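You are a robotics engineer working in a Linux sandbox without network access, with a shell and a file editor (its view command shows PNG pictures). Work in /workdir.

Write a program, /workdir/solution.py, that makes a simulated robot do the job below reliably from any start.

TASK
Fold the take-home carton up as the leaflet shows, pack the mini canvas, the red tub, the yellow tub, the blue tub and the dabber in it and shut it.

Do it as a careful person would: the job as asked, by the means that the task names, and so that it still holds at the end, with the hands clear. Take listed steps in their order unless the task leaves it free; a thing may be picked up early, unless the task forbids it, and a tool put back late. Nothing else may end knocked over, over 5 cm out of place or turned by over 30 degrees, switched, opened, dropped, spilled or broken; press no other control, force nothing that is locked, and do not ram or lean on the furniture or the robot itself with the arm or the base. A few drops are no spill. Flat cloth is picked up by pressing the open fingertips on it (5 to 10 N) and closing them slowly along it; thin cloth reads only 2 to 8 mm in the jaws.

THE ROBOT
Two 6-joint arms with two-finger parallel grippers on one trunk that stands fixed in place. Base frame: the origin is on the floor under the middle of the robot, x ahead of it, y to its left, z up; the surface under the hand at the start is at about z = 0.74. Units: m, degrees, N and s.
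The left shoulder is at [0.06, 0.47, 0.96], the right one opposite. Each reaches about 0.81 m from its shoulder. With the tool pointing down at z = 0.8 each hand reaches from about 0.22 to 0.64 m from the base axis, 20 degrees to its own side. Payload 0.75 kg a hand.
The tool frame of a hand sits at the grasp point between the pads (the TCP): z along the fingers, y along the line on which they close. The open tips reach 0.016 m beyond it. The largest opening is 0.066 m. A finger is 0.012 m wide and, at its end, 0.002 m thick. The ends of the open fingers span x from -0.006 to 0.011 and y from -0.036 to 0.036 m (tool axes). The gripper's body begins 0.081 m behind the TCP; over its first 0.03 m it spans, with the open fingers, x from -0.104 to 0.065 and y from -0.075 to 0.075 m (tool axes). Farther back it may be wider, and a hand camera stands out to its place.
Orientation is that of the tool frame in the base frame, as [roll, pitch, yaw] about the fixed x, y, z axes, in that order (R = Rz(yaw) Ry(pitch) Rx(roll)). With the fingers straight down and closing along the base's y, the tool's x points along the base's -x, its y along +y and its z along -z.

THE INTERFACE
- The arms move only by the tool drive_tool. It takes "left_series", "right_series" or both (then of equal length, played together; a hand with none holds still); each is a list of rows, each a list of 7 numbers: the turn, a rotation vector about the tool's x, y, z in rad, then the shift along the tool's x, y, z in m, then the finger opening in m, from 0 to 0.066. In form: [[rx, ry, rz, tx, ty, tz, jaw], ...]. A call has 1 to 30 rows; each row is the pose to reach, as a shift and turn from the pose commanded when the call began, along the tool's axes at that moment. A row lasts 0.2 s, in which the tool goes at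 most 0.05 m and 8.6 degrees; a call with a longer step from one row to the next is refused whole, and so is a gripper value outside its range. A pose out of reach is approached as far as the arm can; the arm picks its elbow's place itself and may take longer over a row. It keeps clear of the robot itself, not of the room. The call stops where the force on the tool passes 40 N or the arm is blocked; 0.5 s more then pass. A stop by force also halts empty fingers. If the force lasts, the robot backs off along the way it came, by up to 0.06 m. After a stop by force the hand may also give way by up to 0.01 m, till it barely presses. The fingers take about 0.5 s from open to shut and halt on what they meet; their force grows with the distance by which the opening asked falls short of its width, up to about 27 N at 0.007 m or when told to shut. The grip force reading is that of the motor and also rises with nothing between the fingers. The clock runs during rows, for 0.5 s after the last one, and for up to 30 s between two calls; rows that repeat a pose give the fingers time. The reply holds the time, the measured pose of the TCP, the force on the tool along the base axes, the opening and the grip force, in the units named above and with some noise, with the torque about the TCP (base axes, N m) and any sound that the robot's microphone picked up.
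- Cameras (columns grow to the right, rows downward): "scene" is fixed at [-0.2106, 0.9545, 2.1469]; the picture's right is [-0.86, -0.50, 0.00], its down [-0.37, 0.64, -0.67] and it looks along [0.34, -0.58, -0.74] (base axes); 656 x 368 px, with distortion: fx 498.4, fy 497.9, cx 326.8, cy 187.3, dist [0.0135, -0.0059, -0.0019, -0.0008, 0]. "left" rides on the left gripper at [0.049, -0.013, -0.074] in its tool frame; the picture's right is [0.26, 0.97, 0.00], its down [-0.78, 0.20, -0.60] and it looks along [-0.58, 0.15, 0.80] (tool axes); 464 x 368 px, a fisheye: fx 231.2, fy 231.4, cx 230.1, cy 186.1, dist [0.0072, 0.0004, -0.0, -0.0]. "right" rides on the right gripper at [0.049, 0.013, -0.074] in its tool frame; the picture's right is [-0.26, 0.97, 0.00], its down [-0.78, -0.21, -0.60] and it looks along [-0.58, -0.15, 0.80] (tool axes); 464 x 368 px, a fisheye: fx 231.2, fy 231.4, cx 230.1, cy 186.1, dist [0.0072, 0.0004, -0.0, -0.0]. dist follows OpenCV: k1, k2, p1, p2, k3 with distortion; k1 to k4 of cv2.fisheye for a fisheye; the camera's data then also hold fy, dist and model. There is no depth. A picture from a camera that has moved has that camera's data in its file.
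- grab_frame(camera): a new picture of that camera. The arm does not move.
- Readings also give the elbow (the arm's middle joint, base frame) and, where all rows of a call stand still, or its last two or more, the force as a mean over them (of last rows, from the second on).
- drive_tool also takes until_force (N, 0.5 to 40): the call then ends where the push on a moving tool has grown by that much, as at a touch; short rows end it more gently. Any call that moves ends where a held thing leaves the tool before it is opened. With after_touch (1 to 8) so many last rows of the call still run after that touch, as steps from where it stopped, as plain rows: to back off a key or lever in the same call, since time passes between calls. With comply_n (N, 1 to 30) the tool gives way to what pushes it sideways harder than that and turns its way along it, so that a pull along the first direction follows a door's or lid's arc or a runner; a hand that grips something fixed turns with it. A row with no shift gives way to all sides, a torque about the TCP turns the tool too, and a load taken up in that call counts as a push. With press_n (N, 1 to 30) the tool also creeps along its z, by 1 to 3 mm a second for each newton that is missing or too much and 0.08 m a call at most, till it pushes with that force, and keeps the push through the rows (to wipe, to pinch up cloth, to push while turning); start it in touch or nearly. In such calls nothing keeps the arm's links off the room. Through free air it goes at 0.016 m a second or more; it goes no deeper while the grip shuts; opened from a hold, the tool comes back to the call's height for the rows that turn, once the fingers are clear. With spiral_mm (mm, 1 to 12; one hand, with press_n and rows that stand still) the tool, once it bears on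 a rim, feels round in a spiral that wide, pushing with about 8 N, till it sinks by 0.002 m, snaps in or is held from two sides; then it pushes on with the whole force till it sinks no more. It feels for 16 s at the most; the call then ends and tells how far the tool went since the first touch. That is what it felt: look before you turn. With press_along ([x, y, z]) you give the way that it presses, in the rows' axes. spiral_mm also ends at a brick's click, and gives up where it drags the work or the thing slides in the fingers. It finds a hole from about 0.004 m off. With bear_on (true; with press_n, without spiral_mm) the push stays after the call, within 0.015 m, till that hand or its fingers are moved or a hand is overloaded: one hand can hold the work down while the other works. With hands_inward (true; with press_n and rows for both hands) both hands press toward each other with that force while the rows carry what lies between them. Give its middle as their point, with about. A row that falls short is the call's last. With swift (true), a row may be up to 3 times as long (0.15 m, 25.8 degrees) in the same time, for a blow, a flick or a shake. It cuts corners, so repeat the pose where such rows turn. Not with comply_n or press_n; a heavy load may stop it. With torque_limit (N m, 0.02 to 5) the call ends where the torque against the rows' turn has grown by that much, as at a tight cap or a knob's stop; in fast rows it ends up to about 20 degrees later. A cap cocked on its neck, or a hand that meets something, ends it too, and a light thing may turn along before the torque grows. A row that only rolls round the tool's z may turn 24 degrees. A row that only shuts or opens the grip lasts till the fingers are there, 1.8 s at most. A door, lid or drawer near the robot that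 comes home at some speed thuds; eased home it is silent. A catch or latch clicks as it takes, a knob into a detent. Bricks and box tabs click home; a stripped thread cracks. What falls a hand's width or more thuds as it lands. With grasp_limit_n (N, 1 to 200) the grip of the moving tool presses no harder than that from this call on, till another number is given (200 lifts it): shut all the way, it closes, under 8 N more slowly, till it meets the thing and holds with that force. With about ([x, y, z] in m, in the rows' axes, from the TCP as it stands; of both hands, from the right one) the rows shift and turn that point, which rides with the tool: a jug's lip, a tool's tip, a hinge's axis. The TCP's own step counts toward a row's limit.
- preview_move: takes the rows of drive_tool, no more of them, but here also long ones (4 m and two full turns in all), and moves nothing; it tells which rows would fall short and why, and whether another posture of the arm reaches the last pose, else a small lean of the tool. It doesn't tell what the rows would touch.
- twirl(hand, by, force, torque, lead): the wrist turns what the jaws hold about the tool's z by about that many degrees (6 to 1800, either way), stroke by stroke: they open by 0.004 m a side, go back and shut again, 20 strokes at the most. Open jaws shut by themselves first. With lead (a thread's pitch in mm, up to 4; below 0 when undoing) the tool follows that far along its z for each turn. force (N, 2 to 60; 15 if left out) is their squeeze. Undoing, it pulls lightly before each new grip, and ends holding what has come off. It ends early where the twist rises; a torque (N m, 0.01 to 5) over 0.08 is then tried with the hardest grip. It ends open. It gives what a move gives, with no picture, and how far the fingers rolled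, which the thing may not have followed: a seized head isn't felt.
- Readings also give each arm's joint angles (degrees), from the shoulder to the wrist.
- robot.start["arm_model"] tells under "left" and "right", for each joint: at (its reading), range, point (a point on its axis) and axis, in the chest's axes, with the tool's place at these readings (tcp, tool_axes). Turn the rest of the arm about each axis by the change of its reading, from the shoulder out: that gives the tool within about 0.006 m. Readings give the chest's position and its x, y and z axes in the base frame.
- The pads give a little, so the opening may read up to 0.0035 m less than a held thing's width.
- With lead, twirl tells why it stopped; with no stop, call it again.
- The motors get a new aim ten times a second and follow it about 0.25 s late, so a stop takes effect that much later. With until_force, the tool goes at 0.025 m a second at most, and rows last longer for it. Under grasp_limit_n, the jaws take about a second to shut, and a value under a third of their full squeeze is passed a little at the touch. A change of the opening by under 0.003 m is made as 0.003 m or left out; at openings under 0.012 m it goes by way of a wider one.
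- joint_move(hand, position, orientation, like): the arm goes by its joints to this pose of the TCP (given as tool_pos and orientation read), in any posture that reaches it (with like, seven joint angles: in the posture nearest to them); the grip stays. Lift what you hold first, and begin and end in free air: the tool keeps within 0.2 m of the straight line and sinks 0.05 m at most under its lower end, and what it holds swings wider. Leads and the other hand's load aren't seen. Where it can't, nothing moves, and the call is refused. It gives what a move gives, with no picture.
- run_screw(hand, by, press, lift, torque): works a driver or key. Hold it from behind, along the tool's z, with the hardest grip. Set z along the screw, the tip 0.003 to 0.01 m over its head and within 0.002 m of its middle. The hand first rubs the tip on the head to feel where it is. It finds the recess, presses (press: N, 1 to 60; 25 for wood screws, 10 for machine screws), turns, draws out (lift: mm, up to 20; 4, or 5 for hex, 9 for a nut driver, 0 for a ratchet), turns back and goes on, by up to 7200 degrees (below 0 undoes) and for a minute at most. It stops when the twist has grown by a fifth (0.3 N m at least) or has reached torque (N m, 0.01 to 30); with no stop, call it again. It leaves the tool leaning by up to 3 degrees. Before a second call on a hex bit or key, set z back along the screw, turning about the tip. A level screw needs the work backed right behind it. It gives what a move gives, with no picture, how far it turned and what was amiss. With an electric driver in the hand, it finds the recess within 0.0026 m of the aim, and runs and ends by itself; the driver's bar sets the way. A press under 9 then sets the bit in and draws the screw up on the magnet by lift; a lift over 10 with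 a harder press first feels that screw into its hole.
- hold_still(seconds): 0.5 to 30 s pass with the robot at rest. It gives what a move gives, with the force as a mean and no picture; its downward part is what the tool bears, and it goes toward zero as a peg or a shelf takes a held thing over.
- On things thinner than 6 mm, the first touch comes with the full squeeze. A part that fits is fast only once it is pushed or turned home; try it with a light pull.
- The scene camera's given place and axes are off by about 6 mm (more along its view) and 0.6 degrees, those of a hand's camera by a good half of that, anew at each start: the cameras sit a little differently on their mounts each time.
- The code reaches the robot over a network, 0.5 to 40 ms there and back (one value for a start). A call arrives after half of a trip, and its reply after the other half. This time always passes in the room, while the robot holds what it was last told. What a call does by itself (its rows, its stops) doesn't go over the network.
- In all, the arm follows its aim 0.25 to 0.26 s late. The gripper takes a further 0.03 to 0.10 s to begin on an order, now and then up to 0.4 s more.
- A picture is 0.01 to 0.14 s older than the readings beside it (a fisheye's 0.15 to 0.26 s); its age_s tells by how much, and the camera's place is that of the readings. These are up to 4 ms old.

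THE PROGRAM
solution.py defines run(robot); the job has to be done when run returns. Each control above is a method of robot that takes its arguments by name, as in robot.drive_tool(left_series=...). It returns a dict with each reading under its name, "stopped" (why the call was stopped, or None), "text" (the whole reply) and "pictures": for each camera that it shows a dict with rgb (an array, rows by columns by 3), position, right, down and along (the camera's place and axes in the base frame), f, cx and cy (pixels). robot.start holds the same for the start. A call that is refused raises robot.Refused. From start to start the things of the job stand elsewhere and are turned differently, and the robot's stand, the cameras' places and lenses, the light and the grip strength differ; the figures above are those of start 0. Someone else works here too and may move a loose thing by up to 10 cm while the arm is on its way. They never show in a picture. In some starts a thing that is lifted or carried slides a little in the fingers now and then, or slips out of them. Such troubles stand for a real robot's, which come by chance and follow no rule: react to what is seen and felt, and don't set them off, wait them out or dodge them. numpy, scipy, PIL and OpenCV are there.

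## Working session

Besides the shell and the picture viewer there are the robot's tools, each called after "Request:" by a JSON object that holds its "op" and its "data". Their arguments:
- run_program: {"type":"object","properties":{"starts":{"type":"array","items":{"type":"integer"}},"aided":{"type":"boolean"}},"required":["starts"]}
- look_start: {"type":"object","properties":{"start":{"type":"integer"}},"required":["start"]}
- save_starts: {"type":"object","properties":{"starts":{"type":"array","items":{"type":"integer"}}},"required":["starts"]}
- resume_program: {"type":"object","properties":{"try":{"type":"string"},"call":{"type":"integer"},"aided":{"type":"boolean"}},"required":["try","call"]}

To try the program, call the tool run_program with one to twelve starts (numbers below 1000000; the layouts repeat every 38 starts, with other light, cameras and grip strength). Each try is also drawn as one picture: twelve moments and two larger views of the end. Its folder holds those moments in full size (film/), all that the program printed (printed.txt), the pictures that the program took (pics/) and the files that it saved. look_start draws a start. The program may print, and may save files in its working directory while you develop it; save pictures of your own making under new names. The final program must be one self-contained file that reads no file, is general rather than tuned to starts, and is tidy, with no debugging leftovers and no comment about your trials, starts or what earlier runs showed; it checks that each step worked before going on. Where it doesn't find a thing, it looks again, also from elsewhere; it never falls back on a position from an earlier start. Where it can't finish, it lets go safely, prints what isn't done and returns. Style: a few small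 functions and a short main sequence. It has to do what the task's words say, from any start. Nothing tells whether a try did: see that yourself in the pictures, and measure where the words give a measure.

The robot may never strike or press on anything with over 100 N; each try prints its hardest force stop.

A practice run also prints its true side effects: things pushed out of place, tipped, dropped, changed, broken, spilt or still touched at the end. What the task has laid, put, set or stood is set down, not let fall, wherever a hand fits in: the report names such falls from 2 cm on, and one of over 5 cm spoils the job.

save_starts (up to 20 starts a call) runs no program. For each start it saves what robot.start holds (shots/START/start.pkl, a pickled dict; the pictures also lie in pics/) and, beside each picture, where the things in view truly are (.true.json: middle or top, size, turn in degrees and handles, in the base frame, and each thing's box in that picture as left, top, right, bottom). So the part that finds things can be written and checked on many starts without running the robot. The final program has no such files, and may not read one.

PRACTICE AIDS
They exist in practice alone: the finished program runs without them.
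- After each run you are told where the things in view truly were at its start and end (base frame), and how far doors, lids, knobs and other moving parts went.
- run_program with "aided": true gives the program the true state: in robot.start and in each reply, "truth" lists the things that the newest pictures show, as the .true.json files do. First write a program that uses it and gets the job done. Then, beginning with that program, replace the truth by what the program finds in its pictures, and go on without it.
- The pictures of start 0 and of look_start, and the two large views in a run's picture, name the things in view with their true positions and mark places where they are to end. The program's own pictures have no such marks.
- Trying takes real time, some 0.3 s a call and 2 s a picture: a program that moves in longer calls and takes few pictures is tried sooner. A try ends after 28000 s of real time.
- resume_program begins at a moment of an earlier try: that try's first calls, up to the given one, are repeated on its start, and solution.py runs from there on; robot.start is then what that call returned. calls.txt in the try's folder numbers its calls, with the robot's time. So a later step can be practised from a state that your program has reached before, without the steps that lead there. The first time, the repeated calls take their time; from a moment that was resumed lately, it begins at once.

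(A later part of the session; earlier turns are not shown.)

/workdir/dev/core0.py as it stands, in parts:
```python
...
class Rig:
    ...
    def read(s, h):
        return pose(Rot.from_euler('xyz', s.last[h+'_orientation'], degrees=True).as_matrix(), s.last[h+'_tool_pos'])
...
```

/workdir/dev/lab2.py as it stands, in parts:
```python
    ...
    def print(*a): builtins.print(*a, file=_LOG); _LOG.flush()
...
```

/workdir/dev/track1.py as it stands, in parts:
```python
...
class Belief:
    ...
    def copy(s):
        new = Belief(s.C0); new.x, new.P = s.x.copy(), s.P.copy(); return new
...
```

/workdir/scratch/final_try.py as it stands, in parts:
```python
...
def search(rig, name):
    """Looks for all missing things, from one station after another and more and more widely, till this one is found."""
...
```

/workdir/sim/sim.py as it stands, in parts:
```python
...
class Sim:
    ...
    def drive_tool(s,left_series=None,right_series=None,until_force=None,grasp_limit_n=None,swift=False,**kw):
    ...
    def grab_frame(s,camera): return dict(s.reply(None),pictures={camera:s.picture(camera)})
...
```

```bash
cd /workdir; cat > scratch/holds.py <<'E'
import sys,glob,re
for run in sys.argv[1].split(','):
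  for f in sorted(glob.glob(f'runs/{run}_start*/log.txt'),key=lambda f:int(re.search(r'start(\d+)',f)[1])):
    L=open(f).read().split('\n')
    for i,l in enumerate(L):
        if l.startswith(f'ACT {sys.argv[2]} lift '):
            st=re.findall(r'along (\S+) lean (\S+) tilt (\S+) side (\S+) score (\S+);',L[i+1])
            rows=[]
            for m in L[i+2:]:
                if m.startswith('== mark'): break
                g=re.match(r' #\d+ (edge|up)[^|]*\| . \[(.*?)\] e\[(.*?)\] F\[(.*?)\].*hold (\d+) \|(.*?)\| \[(.*?), (.*?), .*\] (\S+)',m)
                if g: rows.append(g)
            if len(rows)>2:
                a,b,c=rows[:3]
                print(run,re.search(r'start(\d+)',f)[1].ljust(2),'w',st[0][1],st[0][3],'h','/'.join(st[1][:4]).ljust(15),a[7],a[8],a[9],'e',b[3].ljust(12),'F',b[4].ljust(10),'hold',a[5],b[5],'turn',float(c[9])-float(a[9]),re.findall(sys.argv[2]+r'=(\S+)',b[6]+c[6]))
E
python3 scratch/holds.py 041,043,045 wingR
```

```text
043 0  w -16 -1 h 190/15/15/1     0.458 -0.13 16.0 e -50 -15  0   F 2 -1 -1    hold 26 27 turn 0.0 []
043 0  w 0 -1 h 205/0/42/-1     0.476 -0.118 22.0 e -65 -20 -0   F 4 -13 -4   hold 31 27 turn 1.0 ['0']
043 1  w -16 -1 h 205/15/30/-1    0.387 -0.129 0.0 e -34 -18  0   F 13 -7 -0   hold 32 34 turn 0.0 []
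043 1  w -8 -1 h 190/0/42/-1     0.399 -0.121 4.0 e -1 -1 4      F 22 -7 -1   hold 31 28 turn 1.0 ['23', '42']
043 2  w -16 -1 h 205/15/30/-1    0.393 -0.135 0.0 e -2 3 2       F 26 -7 -6   hold 30 30 turn 1.0 ['8', '22']
043 3  w -16 -1 h 205/15/30/-1    0.48 -0.096 7.0 e -2 1 3       F 19 -3 -6   hold 30 31 turn 1.0 ['10', '26']
043 4  w -16 -1 h 205/15/30/-1    0.391 -0.131 -1.0 e -1 6 -4      F 30 -7 -3   hold 30 30 turn 2.0 ['6']
043 5  w -16 -1 h 205/15/30/-1    0.378 -0.138 0.0 e -3 2 2       F 26 -7 -7   hold 30 31 turn 2.0 ['10', '1']
043 5  w 0 -1 h 205/30/15/-1    0.411 -0.125 10.0 e -6 4 0       F 22 -6 -4   hold 24 23 turn 3.0 ['10', '15']
043 7  w -16 -1 h 205/15/30/-1    0.391 -0.131 0.0 e -3 2 3       F 27 -8 -7   hold 28 31 turn 1.0 ['10', '0']
043 7  w -8 -1 h 190/0/42/-1     0.417 -0.125 5.0 e -37 -19 -0   F 12 -8 -0   hold 25 20 turn 0.0 []
043 7  w -16 -1 h 190/15/15/1     0.428 -0.13 7.0 e -3 3 2       F 24 -8 -6   hold 31 31 turn 2.0 ['9', '0']
043 7  w 0 -1 h 205/0/42/-1     0.445 -0.115 14.0 e -2 3 1       F 14 0 -6    hold 28 30 turn 1.0 ['8', '21']
043 8  w -16 -1 h 205/15/30/-1    0.403 -0.133 -1.0 e -2 3 0       F 24 -3 -6   hold 31 29 turn 1.0 ['7', '0']
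043 11 w -16 -1 h 205/15/30/-1    0.391 -0.137 -2.0 e -2 -1 3      F 28 -9 -6   hold 34 31 turn 2.0 ['9', '0']
043 11 w -8 -1 h 190/15/15/1     0.406 -0.127 4.0 e -2 -2 4      F 24 -10  0  hold 30 32 turn 1.0 ['29', '40']
043 13 w -16 -1 h 205/15/30/-1    0.393 -0.135 -1.0 e -3 1 2       F 25 -7 -6   hold 28 28 turn 1.0 ['9', '0']
043 13 w -8 -1 h 190/0/42/-1     0.417 -0.124 7.0 e -4 2 0       F 26 -8 -4   hold 28 26 turn 2.0 ['9', '4']
043 14 w -16 -1 h 205/15/30/-1    0.386 -0.133 -1.0 e -2 7 -4      F 27 -6 -3   hold 22 22 turn 2.0 []
043 14 w -8 -1 h 190/0/42/-1     0.416 -0.133 6.0 e -1 5 -4      F 25 -8 -2   hold 26 23 turn 5.0 []
043 14 w 0 -1 h 205/30/15/-1    0.453 -0.118 19.0 e -1 3 -5      F 18 -4 -4   hold 34 35 turn 1.0 ['10']
043 16 w 0 1 h 190/0/42/-1     0.467 -0.113 27.0 e -4 3 1       F 19 -7 -6   hold 29 26 turn 3.0 ['4', '12']
045 6  w 0 -1 h 205/15/30/-1    0.372 -0.123 1.0 e -3 5 2       F 28 -8 -6   hold 28 26 turn 2.0 ['18', '30']
045 9  w 0 -1 h 205/15/30/-1    0.369 -0.135 0.0 e -4 4 2       F 23 -3 -5   hold 30 29 turn 2.0 ['17', '31']
045 10 w 0 -1 h 205/15/30/-1    0.373 -0.128 1.0 e -5 5 2       F 30 -10 -4  hold 31 29 turn 2.0 ['18', '28']
045 12 w 0 -1 h 205/15/30/-1    0.373 -0.131 -1.0 e -5 11 -10    F 28 -7 -3   hold 23 20 turn 5.0 ['2']
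045 12 w -8 -1 h 190/30/0/1      0.39 -0.117 16.0 e -6 12 -11    F 21 -3 -4   hold 31 25 turn 4.0 []
045 12 w 0 1 h 205/30/15/-1    0.445 -0.08 34.0 e -2 8 -9      F 19 -9 -6   hold 28 24 turn 3.0 ['3', '9']
045 14 w 0 1 h 205/30/15/-1    0.374 -0.116 -1.0 e -6 7 -8      F 28 -8 -5   hold 25 24 turn 4.0 []
045 14 w 0 -1 h 205/30/15/-1    0.389 -0.1 16.0 e -9 13 -10    F 21 -5 -5   hold 24 21 turn 5.0 ['4']
045 14 w -8 1 h 190/30/0/1      0.413 -0.076 34.0 e 3 4 -3       F 14 -7 -1   hold 27 20 turn 1.0 ['30']
045 15 w 0 -1 h 205/15/30/-1    0.367 -0.135 -1.0 e -4 3 -0      F 25 -8 -7   hold 26 25 turn 3.0 ['16', '31']
045 17 w 0 -1 h 205/15/30/-1    0.372 -0.131 0.0 e -4 6 -0      F 16 2 -6    hold 30 30 turn 2.0 ['15', '29']
045 18 w 0 -1 h 205/15/30/-1    0.369 -0.129 -1.0 e -3 5 1       F 16 3 -5    hold 28 27 turn 2.0 ['15', '26']
045 19 w 0 -1 h 205/15/30/-1    0.375 -0.129 1.0 e -3 1 -1      F 26 -8 -6   hold 33 31 turn 2.0 ['14', '9']
045 39 w 0 -1 h 205/30/15/-1    0.41 -0.067 -5.0 e -4 3 5       F 32 -9 -1   hold 28 28 turn 1.0 ['22', '33']
045 49 w 0 -1 h 205/15/30/-1    0.375 -0.133 -2.0 e -3 3 -0      F 29 -10 -6  hold 27 26 turn 2.0 ['14', '8']
```

```bash
cd /workdir; python3 scratch/holds.py 041,043,045 wingL;  python3 scratch/holds.py 045 sideR
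```

```text
043 0  w 8 -1 h 190/-30/0/-1    0.38 -0.135 0.0 e 3 4 -1       F -14  0 -10 hold 32 27 turn 0.0 ['11', '30']
043 1  w 0 -1 h 190/-42/-15/-1  0.405 -0.113 5.0 e 2 2 1        F -15  0 -8  hold 22 26 turn 0.0 ['7', '24']
043 2  w 8 -1 h 190/-30/0/-1    0.407 -0.129 4.0 e 1 0 -2       F -14 -0 -8  hold 32 31 turn 0.0 ['3', '18']
043 3  w 8 -1 h 190/-30/0/-1    0.435 -0.157 -1.0 e 3 3 -4       F -13 -0 -9  hold 27 28 turn 0.0 ['7', '20']
043 4  w 8 -1 h 190/-42/-15/-1  0.418 -0.109 5.0 e 1 1 -6       F -14 -2 -6  hold 23 24 turn 0.0 ['9']
043 5  w 8 1 h 190/-30/0/-1    0.404 -0.14 -1.0 e 4 6 -2       F -13  3 -10 hold 25 24 turn 0.0 ['9', '26']
043 7  w 8 -1 h 190/-30/0/-1    0.39 -0.132 -1.0 e 1 -1 -1      F -11 -6 -8  hold 26 28 turn 0.0 ['5', '0']
043 7  w 8 1 h 190/-30/0/-1    0.388 -0.13 -1.0 e 0 -3 1       F -14 -5 -6  hold 31 26 turn 0.0 ['10', '28']
043 8  w 8 -1 h 190/-42/-15/-1  0.431 -0.116 7.0 e 2 -2 1       F -11 -6 -9  hold 22 21 turn 0.0 ['8', '1']
043 11 w 8 -1 h 190/-42/-15/-1  0.412 -0.118 5.0 e -0 -0 0      F -15 -0 -8  hold 25 23 turn 0.0 ['8', '24']
043 13 w 0 -1 h 190/-42/-15/-1  0.436 -0.112 12.0 e 2 1 -2       F -13 -6 -7  hold 28 27 turn 0.0 ['4', '16']
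043 14 w 8 -1 h 190/-30/0/-1    0.387 -0.128 0.0 e 0 -1 -3      F -12 -5 -3  hold 25 23 turn -1.0 ['8']
043 16 w 8 -1 h 190/-30/0/-1    0.406 -0.17 -1.0 e 3 3 -8       F -11 -5 -6  hold 21 24 turn 0.0 ['8']
045 6  w 0 1 h 190/-30/0/-1    0.376 -0.128 -1.0 e 5 3 0        F -15  1 -7  hold 25 25 turn 0.0 ['24', '44']
045 9  w 0 -1 h 190/-30/0/-1    0.382 -0.118 3.0 e 3 6 -9       F -14 -2 -9  hold 21 23 turn -2.0 ['11', '17']
045 9  w 0 1 h 190/-30/0/-1    0.377 -0.115 1.0 e 3  9 -12     F -3 -2 -6   hold 30 26 turn 0.0 ['43', '58']
045 10 w 0 1 h 190/-30/0/-1    0.393 -0.134 -1.0 e 2 -1 -1      F -15 -3 -9  hold 31 30 turn 0.0 ['15', '32']
045 12 w 0 1 h 190/-30/0/-1    0.4 -0.126 -1.0 e 1 2 -7       F -14 -1 -7  hold 25 21 turn 0.0 ['5', '11']
045 14 w 0 1 h 190/-30/0/-1    0.395 -0.132 1.0 e -0 3 -9      F -13 -6 -8  hold 26 29 turn -1.0 ['3', '7']
045 15 w 0 1 h 190/-30/0/-1    0.391 -0.133 -1.0 e 2 0 -0       F -15 -0 -9  hold 24 27 turn -1.0 ['15', '5']
045 17 w 0 1 h 190/-30/0/-1    0.394 -0.134 -2.0 e 2 -1 -1      F -16 -0 -10 hold 28 26 turn 0.0 ['14', '29']
045 18 w 0 1 h 190/-30/0/-1    0.381 -0.119 3.0 e 4 1 -0       F -14 -0 -7  hold 32 27 turn 0.0 ['22', '44']
045 19 w 0 1 h 190/-30/0/-1    0.38 -0.126 3.0 e 3 2 -4       F -15  1 -8  hold 27 27 turn 0.0 ['18', '40']
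045 39 w 0 1 h 190/-30/0/-1    0.39 -0.125 0.0 e 2 0 -0       F -14 -2 -9  hold 30 27 turn 0.0 ['15', '8']
045 49 w 0 1 h 190/-30/0/-1    0.387 -0.123 2.0 e 0 -1 -0      F -16 -1 -9  hold 26 25 turn -1.0 ['15', '33']
045 3  w 8 1 h 15/-42/15/1     0.438 -0.161 -9.0 e -30  6 -9    F 13 4 4     hold 24 28 turn -2.0 []
045 3  w 0 -1 h 15/-42/15/1     0.435 -0.16 -6.0 e -3 -9 -10    F 29 7 -4    hold 30 32 turn -2.0 ['4', '15']
045 6  w 0 1 h -15/-42/15/1    0.372 -0.094 -17.0 e -2 -2 1      F 24 11 -5   hold 37 35 turn -1.0 ['17', '37']
045 9  w 0 1 h 15/-30/15/1     0.402 -0.141 8.0 e -7 -12 -11   F 31 4 -5    hold 29 29 turn -3.0 ['10']
045 10 w 0 1 h 15/-30/15/1     0.4 -0.13 4.0 e -3 -1 -1     F 29 6 -5    hold 30 29 turn -1.0 ['15', '33']
045 12 w 0 1 h 15/-30/15/1     0.397 -0.131 8.0 e -5 -1 -1     F 31 6 -5    hold 28 28 turn -2.0 ['13', '4']
045 14 w 0 1 h 0/-30/30/1      0.374 -0.118 6.0 e -5 -9 -9     F 30 7 -4    hold 27 29 turn -2.0 ['3', '10']
045 15 w 0 1 h 15/-30/15/1     0.366 -0.116 15.0 e -31 21 -5    F 10 7 -3    hold 29 28 turn -1.0 []
045 15 w 0 1 h 15/-30/15/1     0.366 -0.121 11.0 e -31 22 -3    F 7 4 -2     hold 32 29 turn -2.0 []
045 15 w 0 -1 h 15/-30/15/1     0.366 -0.126 7.0 e -1 4 3       F 20 7 -2    hold 31 30 turn 0.0 ['26', '46']
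045 17 w 16 1 h -15/-30/15/-1   0.428 -0.078 -15.0 e -3 -2 -0     F 23 8 -5    hold 29 35 turn -1.0 ['15', '0']
045 18 w 0 1 h 15/-15/30/1     0.368 -0.096 3.0 e -5 -3 -1     F 25 7 -5    hold 29 29 turn -2.0 ['13', '22']
045 19 w 0 1 h 15/-30/15/1     0.391 -0.131 5.0 e -3 -1 0      F 29 6 -5    hold 31 31 turn 0.0 ['15', '35']
045 39 w 0 1 h 0/-30/15/-1     0.411 -0.106 -3.0 e -49 31 -3    F 8 8 -1     hold 29 26 turn -2.0 []
045 39 w 8 1 h 0/-30/15/-1     0.402 -0.112 -8.0 e -1 2 5       F 22 10 1    hold 30 29 turn -1.0 ['24', '39']
045 49 w 0 1 h 0/-30/15/-1     0.393 -0.124 0.0 e -3 -3 1      F 31 10 -3   hold 31 30 turn 0.0 ['16', '30']
```

```bash
cd /workdir; ls runs/045_start12 runs/045_start12/pics | head -30; sed -n 126,138p runs/045_start12/calls.txt | cut -c1-400; cat dev/t_ear.py; cat scratch/nw.py | head -40
```

```text
runs/045_start12:
calls.txt
film
film.png
log.pkl
log.txt
pics
printed.txt
solution.py
states.pkl

runs/045_start12/pics:
000_left.json
000_left.png
000_right.json
000_right.png
000_scene.json
000_scene.png
002_left.json
002_left.png
003_right.json
003_right.png
005_left.json
005_left.png
006_right.json
006_right.png
009_right.json
009_right.png
010_left.json
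010_left.png
126 150.0 s drive_tool
127 150.8 s drive_tool
128 152.1 s drive_tool
129 153.5 s drive_tool
130 154.6 s drive_tool
131 158.7 s hold_still
132 160.2 s drive_tool
133 161.4 s drive_tool
134 162.9 s drive_tool
135 163.2 s grab_frame
136 163.2 s grab_frame
137 165.3 s drive_tool
138 166.6 s drive_tool
def snap(g, tag):
    ims = [g.robot.grab_frame(camera=c)['pictures'][c]['rgb'] for c in ('right', 'left')]
    cv2.imwrite(f'snap_{g.robot.n}_{tag}.jpg', np.hstack(ims)[..., ::-1])
_enter = Stance.enter
def enter(self, row):
    g = self.rig; C = g.belief.carton()
    print(' angles', {n: round(g.angle(n)) for n in ('sideR', 'fearR')}, 'goal', (apply(inv(C) @ row[0], TIP) * 1000).round(0), 'from', (apply(inv(C) @ g.tool(self.hand), TIP) * 1000).round(0), row[1])
    snap(g, 'before')
    g.drive({self.hand: [row]}, jaws_first=True, grasp_limit_n=200); g.state('down', self.hand, other(self.hand), both=1); snap(g, 'down')
    g.arm[self.hand].catch_up(); print(' trim', g.arm[self.hand].trim.round(1))
    g.drive({self.hand: [row]}); g.state('again', self.hand); snap(g, 'again')
Stance.enter = enter
def main(g):
    step = STAGES[0][2]; g.tried = collections.Counter()
    attempt(g, step)
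import sys,pickle,os,glob,types,time
os.environ['OMP_NUM_THREADS']=os.environ['OPENBLAS_NUM_THREADS']='1'
for f in sorted(glob.glob('/workdir/src/[01]*.py')): exec(compile(open(f).read(),f,'exec'))
cv2.setNumThreads(1); np.set_printoptions(suppress=True,linewidth=200)
def revive(cls,d): o=cls.__new__(cls); o.__dict__.update(d); return o
def mkview(p):
    rgb=p['rgb'] if 'rgb' in p else cv2.imdecode(p['jpg'],1)
    return View(rgb,revive(Camera,p['camera']),types.SimpleNamespace(hand=p['cam'],read=p['read'],q=p['q'],gap=p['gap']))
def rd(run):
    f=open(sorted(glob.glob(f'/workdir/runs/{run}*'))[0]+'/log.pkl','rb'); out=[]
    while True:
        try: out.append(pickle.load(f))
        except EOFError: return out
def overlay(v,B,tag='',sc=1.):
    im=v.rgb[:,:,::-1].copy(); im[v.blind>0,0]=110; im=cv2.resize(im,None,fx=sc,fy=sc,interpolation=cv2.INTER_CUBIC)
    if B is not None and hasattr(B,'debug'):
        uv,n,kind,hidden,total,r=B.debug
        for p,k,h,t in zip(uv,kind,hidden,total):
            c=(120,60,60) if h else ((0,200,0) if k<2 else (200,200,0)) if t>.15 else (0,0,255) if k<2 else (0,140,255)
            cv2.circle(im,tuple(((p+.5)*sc).astype(int).tolist()),1,c,-1)
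    im=cv2.rotate(im,cv2.ROTATE_180); cv2.putText(im,tag,(4,14),0,.5,(0,255,255),1); return im
def sheet(ims,cols):
    while len(ims)%cols: ims.append(ims[0]*0)
    cv2.imwrite('/workdir/scratch/a.png',np.vstack([np.hstack(ims[i:i+cols]) for i in range(0,len(ims),cols)]))
```

```bash
cd /workdir; cat > dev/raw.py <<'E'
import numpy as np, cv2
from scipy.spatial.transform import Rotation
np.set_printoptions(suppress=True, precision=1, linewidth=200)
ims = []
def R(r, h): return Rotation.from_euler('xyz', r[h + '_orientation'], degrees=True).as_matrix()
def say(r, tag):
    t = {x['name'].replace('take-home ', '').replace('carton ', ''): x for x in r.get('truth') or []}
    c = t.get('carton', {})
    print(tag, *[f"{h[0]} {np.array(r[h + '_tool_pos']) * 1000} F{np.array(r[h + '_wrist_force'])} {r[h + '_finger_gap'] * 1000:.1f}/{r[h + '_grasp_force']:.0f}" for h in ('right', 'left')],
          {n: round(t[n]['now']) for n in t if 'side' in n and 'now' in t[n]}, c.get('centre'), c.get('yaw'), c.get('tilt'), r.get('stopped') or '', [l for l in r['text'].split('\n') if 'heard' in l] or '')
def snap(robot, tag):
    pair = [robot.grab_frame(camera=c)['pictures'][c]['rgb'][::-1, ::-1, ::-1].copy() for c in ('right', 'left')]
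    cv2.putText(pair[0], tag, (4, 16), 0, .6, (0, 255, 255), 2)
    ims.append(np.vstack(pair)); cv2.imwrite('snaps.jpg', np.hstack(ims))
def move(robot, r, h, d, jaw=0., turn=(0, 0, 0), n=3, **kw):
    M = R(r, h).T
    return robot.drive_tool(**{h + '_series': [[*(M @ np.radians(turn) * k / n).tolist(), *(M @ np.array(d) / 1000 * k / n).tolist(), jaw] for k in range(1, n + 1)]}, **kw)
E
cat dev/raw.py > solution.py; cat >> solution.py <<'E'
def run(robot):
    r = robot.start; say(r, 'start'); snap(robot, 'start')
    for k in range(4):
        r = move(robot, r, 'right', [0, 0, 20]); say(r, 'up')
        if k in (1, 3): snap(robot, 'up')
    r = move(robot, r, 'right', [0, 0, 0], 0.066); say(r, 'open'); snap(robot, 'open')
E
```

```text
(no output)
```

Request:
{"op": "resume_program", "data": {"try": "045_start12", "call": 132, "aided": true}}

```text
start 12: the program ran to its end; ended at 167 s after 13 calls; force stops 0; side effects: th box is still touched; picture: runs/046_start12/film.png
truly, at the start (base frame, m): take-home carton middle [0.402, -0.095, 0.741], turned 15.0 degrees; mini canvas middle [0.394, -0.395, 0.754], turned 9.0 degrees; take-home carton inside top [0.401, -0.093, 0.743], turned 15.0 degrees; red tub middle [0.346, 0.372, 0.756], turned -106.0 degrees; yellow tub middle [0.415, 0.352, 0.756], turned -66.0 degrees; blue tub middle [0.484, 0.333, 0.756], turned -26.0 degrees; dabber middle [0.407, -0.509, 0.754], turned 99.0 degrees; take-home carton lid middle [0.342, 0.134, 0.741], turned to -0.0 degrees (shut 90.0, open 0.0); take-home carton left lid wing middle [0.239, 0.11, 0.741], turned to 0.0 degrees (shut 90.0, open 0.0); take-home carton back wall middle [0.371, 0.022, 0.741], turned to -0.0 degrees (shut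 90.0, open 0.0); take-home carton lid flap middle [0.314, 0.241, 0.741], turned to 0.0 degrees (shut 90.0, open 0.0); take-home carton right lid wing middle [0.444, 0.163, 0.741], turned to 0.0 degrees (shut 90.0, open 0.0); take-home carton left back ear middle [0.26, -0.008, 0.741], turned to 0.0 degrees (shut 90.0, open 0.0); take-home carton right back ear middle [0.483, 0.05, 0.741], turned to 0.0 degrees (shut 90.0, open 0.0); take-home carton left side middle [0.29, -0.124, 0.741], turned to 0.0 degrees (shut 90.0, open 0.0); take-home carton left front ear middle [0.321, -0.243, 0.741], turned to -0.0 degrees (shut 90.0, open 0.0)
truly, at the end (base frame, m): take-home carton middle [0.365, -0.161, 0.743], turned -1.0 degrees; mini canvas middle [0.369, -0.422, 0.754], turned 17.0 degrees; take-home carton inside top [0.365, -0.159, 0.744], turned -1.0 degrees; red tub middle [0.346, 0.372, 0.756], turned -106.0 degrees; yellow tub middle [0.415, 0.352, 0.756], turned -66.0 degrees; blue tub middle [0.484, 0.333, 0.756], turned -26.0 degrees; dabber middle [0.397, -0.534, 0.754], turned 107.0 degrees; take-home carton back wall middle [0.368, -0.04, 0.741], turned to 0.8 degrees (shut 90.0, open 0.0); take-home carton right back ear middle [0.467, -0.043, 0.764], turned to 0.3 degrees (shut 90.0, open 0.0); take-home carton right side middle [0.464, -0.163, 0.766], turned to 71.5 degrees (shut 90.0, open 0.0); take-home carton left back ear middle [0.271, -0.038, 0.765], turned to -5.6 degrees (shut 90.0, open 0.0); take-home carton left side middle [0.27, -0.158, 0.767], turned to 82.1 degrees (shut 90.0, open 0.0); take-home carton left front ear middle [0.264, -0.28, 0.768], turned to -7.2 degrees (shut 90.0, open 0.0); take-home carton lid middle [0.371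, 0.075, 0.742], turned to -0.0 degrees (shut 90.0, open 0.0); take-home carton right lid wing middle [0.477, 0.076, 0.742], turned to 0.9 degrees (shut 90.0, open 0.0); take-home carton front wall middle [0.362, -0.281, 0.745], turned to 2.2 degrees (shut 90.0, open 0.0)
truly, parts that move: take-home carton lid turns from 90 (shut) to 0 (open) degrees: -0 at the start, -0 to -0 on the way, -0 at the end; take-home carton left lid wing turns from 90 (shut) to 0 (open) degrees: 0 at the start, 0 to 0 on the way, 0 at the end; take-home carton back wall turns from 90 (shut) to 0 (open) degrees: -0 at the start, -0 to 2.9 on the way, 0.8 at the end; take-home carton lid flap turns from 90 (shut) to 0 (open) degrees: 0 at the start, 0 to 0 on the way, 0 at the end; take-home carton right lid wing turns from 90 (shut) to 0 (open) degrees: 0 at the start, 0 to 0.9 on the way, 0.9 at the end; take-home carton left back ear turns from 90 (shut) to 0 (open) degrees: 0 at the start, -22.8 to 0.1 on the way, -5.6 at the end; take-home carton right back ear turns from 90 (shut) to 0 (open) degrees: 0 at the start, -10.2 to 0.3 on the way, 0.3 at the end; take-home carton left side turns from 90 (shut) to 0 (open) degrees: 0 at the start, 0 to 144.4 on the way, 82.1 at the end
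start r [ 286.7 -197.6  812.5] F[ 13.5   9.4 -14.8] 0.0/18 l [386.3 -83.1 763.3] F[-7.1  3.2 20.7] 0.0/18 {'left side': 111, 'right side': 73} [0.367, -0.154, 0.755] -3.0 6  
up r [ 281.8 -201.6  827.1] F[  7.4   6.  -21.3] 0.0/18 l [380.9 -89.8 769. ] F[-6.1  0.5 23.1] 0.0/18 {'left side': 111, 'right side': 72} [0.362, -0.161, 0.765] -3.0 9  
up r [ 281.3 -203.   844.1] F[ 10.    6.  -24.6] 0.0/17 l [378.9 -94.3 776. ] F[-7.8  2.4 27.2] 0.0/18 {'left side': 110, 'right side': 72} [0.361, -0.165, 0.777] -3.0 13  
up r [ 277.  -200.   873.6] F[-0.2 -0.7 -4.8] 0.0/18 l [383.2 -81.1 755.3] F[-3.1 -0.5 16.3] 0.0/18 {'left side': 82, 'right side': 72} [0.365, -0.161, 0.743] -1.0 1  
up r [ 277.4 -200.5  893.4] F[ 0.1 -0.9 -5.4] 0.0/18 l [383.2 -81.1 755.3] F[-3.7 -0.8 16.1] 0.0/18 {'right side': 72, 'left side': 82} [0.365, -0.161, 0.743] -1.0 1  
open r [ 276.8 -200.   894.6] F[-1.7 -1.3 -4. ] 65.6/0 l [383.2 -81.  755.3] F[-2.7 -0.8 15.7] 0.0/18 {'right side': 72, 'left side': 82} [0.365, -0.161, 0.743] -1.0 1
```

```bash
cd /workdir; cp runs/046_start12/snaps.jpg scratch/a.jpg; sed -n 141,149p runs/045_start3/calls.txt; cat dev/raw.py > solution.py; cat >> solution.py <<'E'
def run(robot):
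    r = robot.start; say(r, 'start'); snap(robot, 'start')
    for a in (15, -30, 30, -30, 15):
        r = move(robot, r, 'right', [0, 0, 0], turn=(a, 0, 0), n=4); say(r, 'lean')
    snap(robot, 'leaned')
    r = move(robot, r, 'left', [0, 0, -30]); say(r, 'press')
    for k in range(6):
        r = move(robot, r, 'right', [0, 0, 20]); say(r, 'up')
        if k in (1, 3, 5): snap(robot, 'up')
E
```

```text
141 172.7 s drive_tool
142 174.0 s drive_tool
143 175.3 s drive_tool
144 176.2 s drive_tool
145 180.2 s hold_still
146 181.8 s drive_tool
147 182.9 s drive_tool
148 184.2 s drive_tool
149 184.5 s grab_frame
```

Request:
{"op": "resume_program", "data": {"try": "045_start3", "call": 146, "aided": true}}

```text
start 3: the program ran to its end; ended at 197 s after 22 calls; force stops 1, the hardest at 40 N; side effects: th box is still touched; picture: runs/047_start3/film.png
truly, at the start (base frame, m): take-home carton middle [0.48, -0.109, 0.741], turned -6.0 degrees; mini canvas middle [0.686, -0.398, 0.754], turned -26.0 degrees; take-home carton inside top [0.48, -0.108, 0.743], turned -6.0 degrees; red tub middle [0.441, 0.325, 0.756], turned -79.0 degrees; yellow tub middle [0.511, 0.338, 0.756], turned -39.0 degrees; blue tub middle [0.582, 0.352, 0.756], turned 1.0 degrees; dabber middle [0.632, -0.499, 0.754], turned 64.0 degrees; take-home carton left lid wing middle [0.401, 0.14, 0.741], turned to 0.0 degrees (shut 90.0, open 0.0); take-home carton left front ear middle [0.351, -0.218, 0.741], turned to -0.0 degrees (shut 90.0, open 0.0); take-home carton front wall middle [0.466, -0.229, 0.741], turned to -0.0 degrees (shut 90.0, open 0.0); take-home carton wall top middle [0.463, -0.257, 0.741], turned to -0.0 degrees (shut 90.0, open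 0.0); take-home carton left back ear middle [0.378, 0.023, 0.741], turned to 0.0 degrees (shut 90.0, open 0.0); take-home carton inner wall middle [0.46, -0.283, 0.741], turned to 0.0 degrees (shut 90.0, open 0.0); take-home carton left side middle [0.365, -0.097, 0.741], turned to -0.0 degrees (shut 90.0, open 0.0); take-home carton lid middle [0.506, 0.126, 0.741], turned to 0.0 degrees (shut 90.0, open 0.0); take-home carton back wall middle [0.493, 0.011, 0.741], turned to -0.0 degrees (shut 90.0, open 0.0)
truly, at the end (base frame, m): take-home carton middle [0.442, -0.171, 0.741], turned -7.0 degrees; mini canvas middle [0.686, -0.398, 0.754], turned -26.0 degrees; take-home carton inside top [0.442, -0.17, 0.743], turned -7.0 degrees; dabber middle [0.632, -0.499, 0.754], turned 64.0 degrees; take-home carton back wall middle [0.457, -0.052, 0.741], turned to 0.0 degrees (shut 90.0, open 0.0); take-home carton left back ear middle [0.342, -0.038, 0.742], turned to 1.1 degrees (shut 90.0, open 0.0); take-home carton left side middle [0.327, -0.157, 0.741], turned to -0.0 degrees (shut 90.0, open 0.0); take-home carton right back ear middle [0.555, -0.065, 0.765], turned to -9.4 degrees (shut 90.0, open 0.0); take-home carton right side middle [0.536, -0.183, 0.765], turned to 83.1 degrees (shut 90.0, open 0.0); take-home carton right front ear middle [0.525, -0.305, 0.765], turned to -9.3 degrees (shut 90.0, open 0.0); take-home carton lid middle [0.471, 0.063, 0.742], turned to -0.0 degrees (shut 90.0, open 0.0); take-home carton left lid wing middle [0.366, 0.079, 0.742], turned to 0.0 degrees (shut 90.0, open 0.0); take-home carton front wall middle [0.427, -0.291, 0.742], turned to 0.6 degrees (shut 90.0, open 0.0); take-home carton wall top middle [0.424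, -0.318, 0.742], turned to 0.1 degrees (shut 90.0, open 0.0); take-home carton left front ear middle [0.312, -0.279, 0.741], turned to -0.3 degrees (shut 90.0, open 0.0); take-home carton right lid wing middle [0.577, 0.053, 0.742], turned to 0.0 degrees (shut 90.0, open 0.0)
truly, parts that move: take-home carton left lid wing turns from 90 (shut) to 0 (open) degrees: 0 at the start, 0 to 0 on the way, 0 at the end; take-home carton left front ear turns from 90 (shut) to 0 (open) degrees: -0 at the start, -0.3 to -0 on the way, -0.3 at the end; take-home carton front wall turns from 90 (shut) to 0 (open) degrees: -0 at the start, -0 to 0.7 on the way, 0.6 at the end; take-home carton wall top turns from 90 (shut) to 0 (open) degrees: -0 at the start, -0 to 0.1 on the way, 0.1 at the end; take-home carton left back ear turns from 90 (shut) to 0 (open) degrees: 0 at the start, -0.3 to 1.2 on the way, 1.1 at the end; take-home carton inner wall turns from 90 (shut) to 0 (open) degrees: 0 at the start, 0 to 0.2 on the way, 0.2 at the end; take-home carton left side turns from 90 (shut) to 0 (open) degrees: -0 at the start, -2.8 to -0 on the way, -0 at the end; take-home carton lid turns from 90 (shut) to 0 (open) degrees: 0 at the start, -0.1 to 0 on the way, -0 at the end
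start r [ 515.5 -229.4  791.7] F[-14.9  -1.2  -3.7] 0.0/24 l [425.2 -91.5 770. ] F[-2.8  4.1 17.4] 0.0/25 {'right side': 110, 'left side': -1} [0.44, -0.169, 0.742] -7.0 0  
lean r [ 519.2 -230.4  790.1] F[ 6.2  6.2 -1.8] 0.0/24 l [426.6 -90.4 769.4] F[-2.   2.1 17.3] 0.0/25 {'right side': 110, 'left side': 0} [0.443, -0.168, 0.741] -6.0 0  
lean r [ 529.4 -240.2  801.1] F[-10.4  -5.7   1.7] 0.0/24 l [425.9 -91.2 769.5] F[-1.6  1.9 16.1] 0.0/25 {'right side': 90, 'left side': 0} [0.441, -0.169, 0.741] -7.0 0  
lean r [ 533.7 -246.1  792.9] F[11.3  3.4 -3.6] 0.0/24 l [425.9 -91.2 769.5] F[-1.   3.  16.3] 0.0/25 {'right side': 88, 'left side': 0} [0.441, -0.169, 0.741] -7.0 0  
lean r [ 533.1 -247.8  801.2] F[-11.8  -6.3   1. ] 0.0/24 l [425.9 -91.3 769.5] F[-0.8  3.3 16.8] 0.0/25 {'right side': 84, 'left side': 0} [0.441, -0.169, 0.741] -7.0 0  
lean r [ 533.8 -245.7  794.1] F[12.4  4.7 -1.2] 0.0/24 l [425.9 -91.3 769.5] F[-1.5  1.3 16.3] 0.0/25 {'right side': 87, 'left side': 0} [0.441, -0.169, 0.741] -7.0 0  
press r [ 534.  -246.1  793.8] F[ 9.1  3.1 -0.9] 0.0/24 l [432.5 -98.  769. ] F[-7.8  8.5 30.6] 0.0/25 {'right side': 88, 'left side': 0} [0.442, -0.171, 0.741] -7.0 0  
up r [ 529.5 -247.5  807.4] F[ 1.1 -1.2 -4.8] 0.0/24 l [432.8 -98.5 769. ] F[-6.5  8.7 31.6] 0.0/25 {'right side': 84, 'left side': 0} [0.442, -0.171, 0.741] -7.0 0  
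up r [ 528.4 -247.7  826.5] F[-0.4 -0.2 -5. ] 0.0/24 l [432.6 -98.7 769.2] F[-6.4  7.3 30.5] 0.0/25 {'right side': 83, 'left side': 0} [0.442, -0.171, 0.741] -7.0 0  
up r [ 527.8 -247.8  846.3] F[-0.3 -0.9 -5.8] 0.0/24 l [432.6 -98.9 769.1] F[-6.8  8.2 30.9] 0.0/25 {'right side': 83, 'left side': 0} [0.442, -0.171, 0.741] -7.0 0  
up r [ 527.5 -248.   866.8] F[ 0.3 -0.2 -4.3] 0.0/24 l [432.6 -99.  769.1] F[-6.   7.6 30.9] 0.0/25 {'left side': 0, 'right side': 83} [0.442, -0.171, 0.741] -7.0 0  
up r [ 527.8 -247.5  886.1] F[-0.3 -0.4 -4.6] 0.0/24 l [432.6 -99.2 769.1] F[-5.1  6.8 31.4] 0.0/25 {'left side': 0, 'right side': 83} [0.442, -0.171, 0.741] -7.0 0  
up r [ 527.7 -247.8  906.8] F[-1.1 -1.3 -4.6] 0.0/24 l [432.8 -99.  768.9] F[-5.5  6.2 30.6] 0.0/25 {'left side': 0, 'right side': 83} [0.442, -0.171, 0.741] -7.0 0
```

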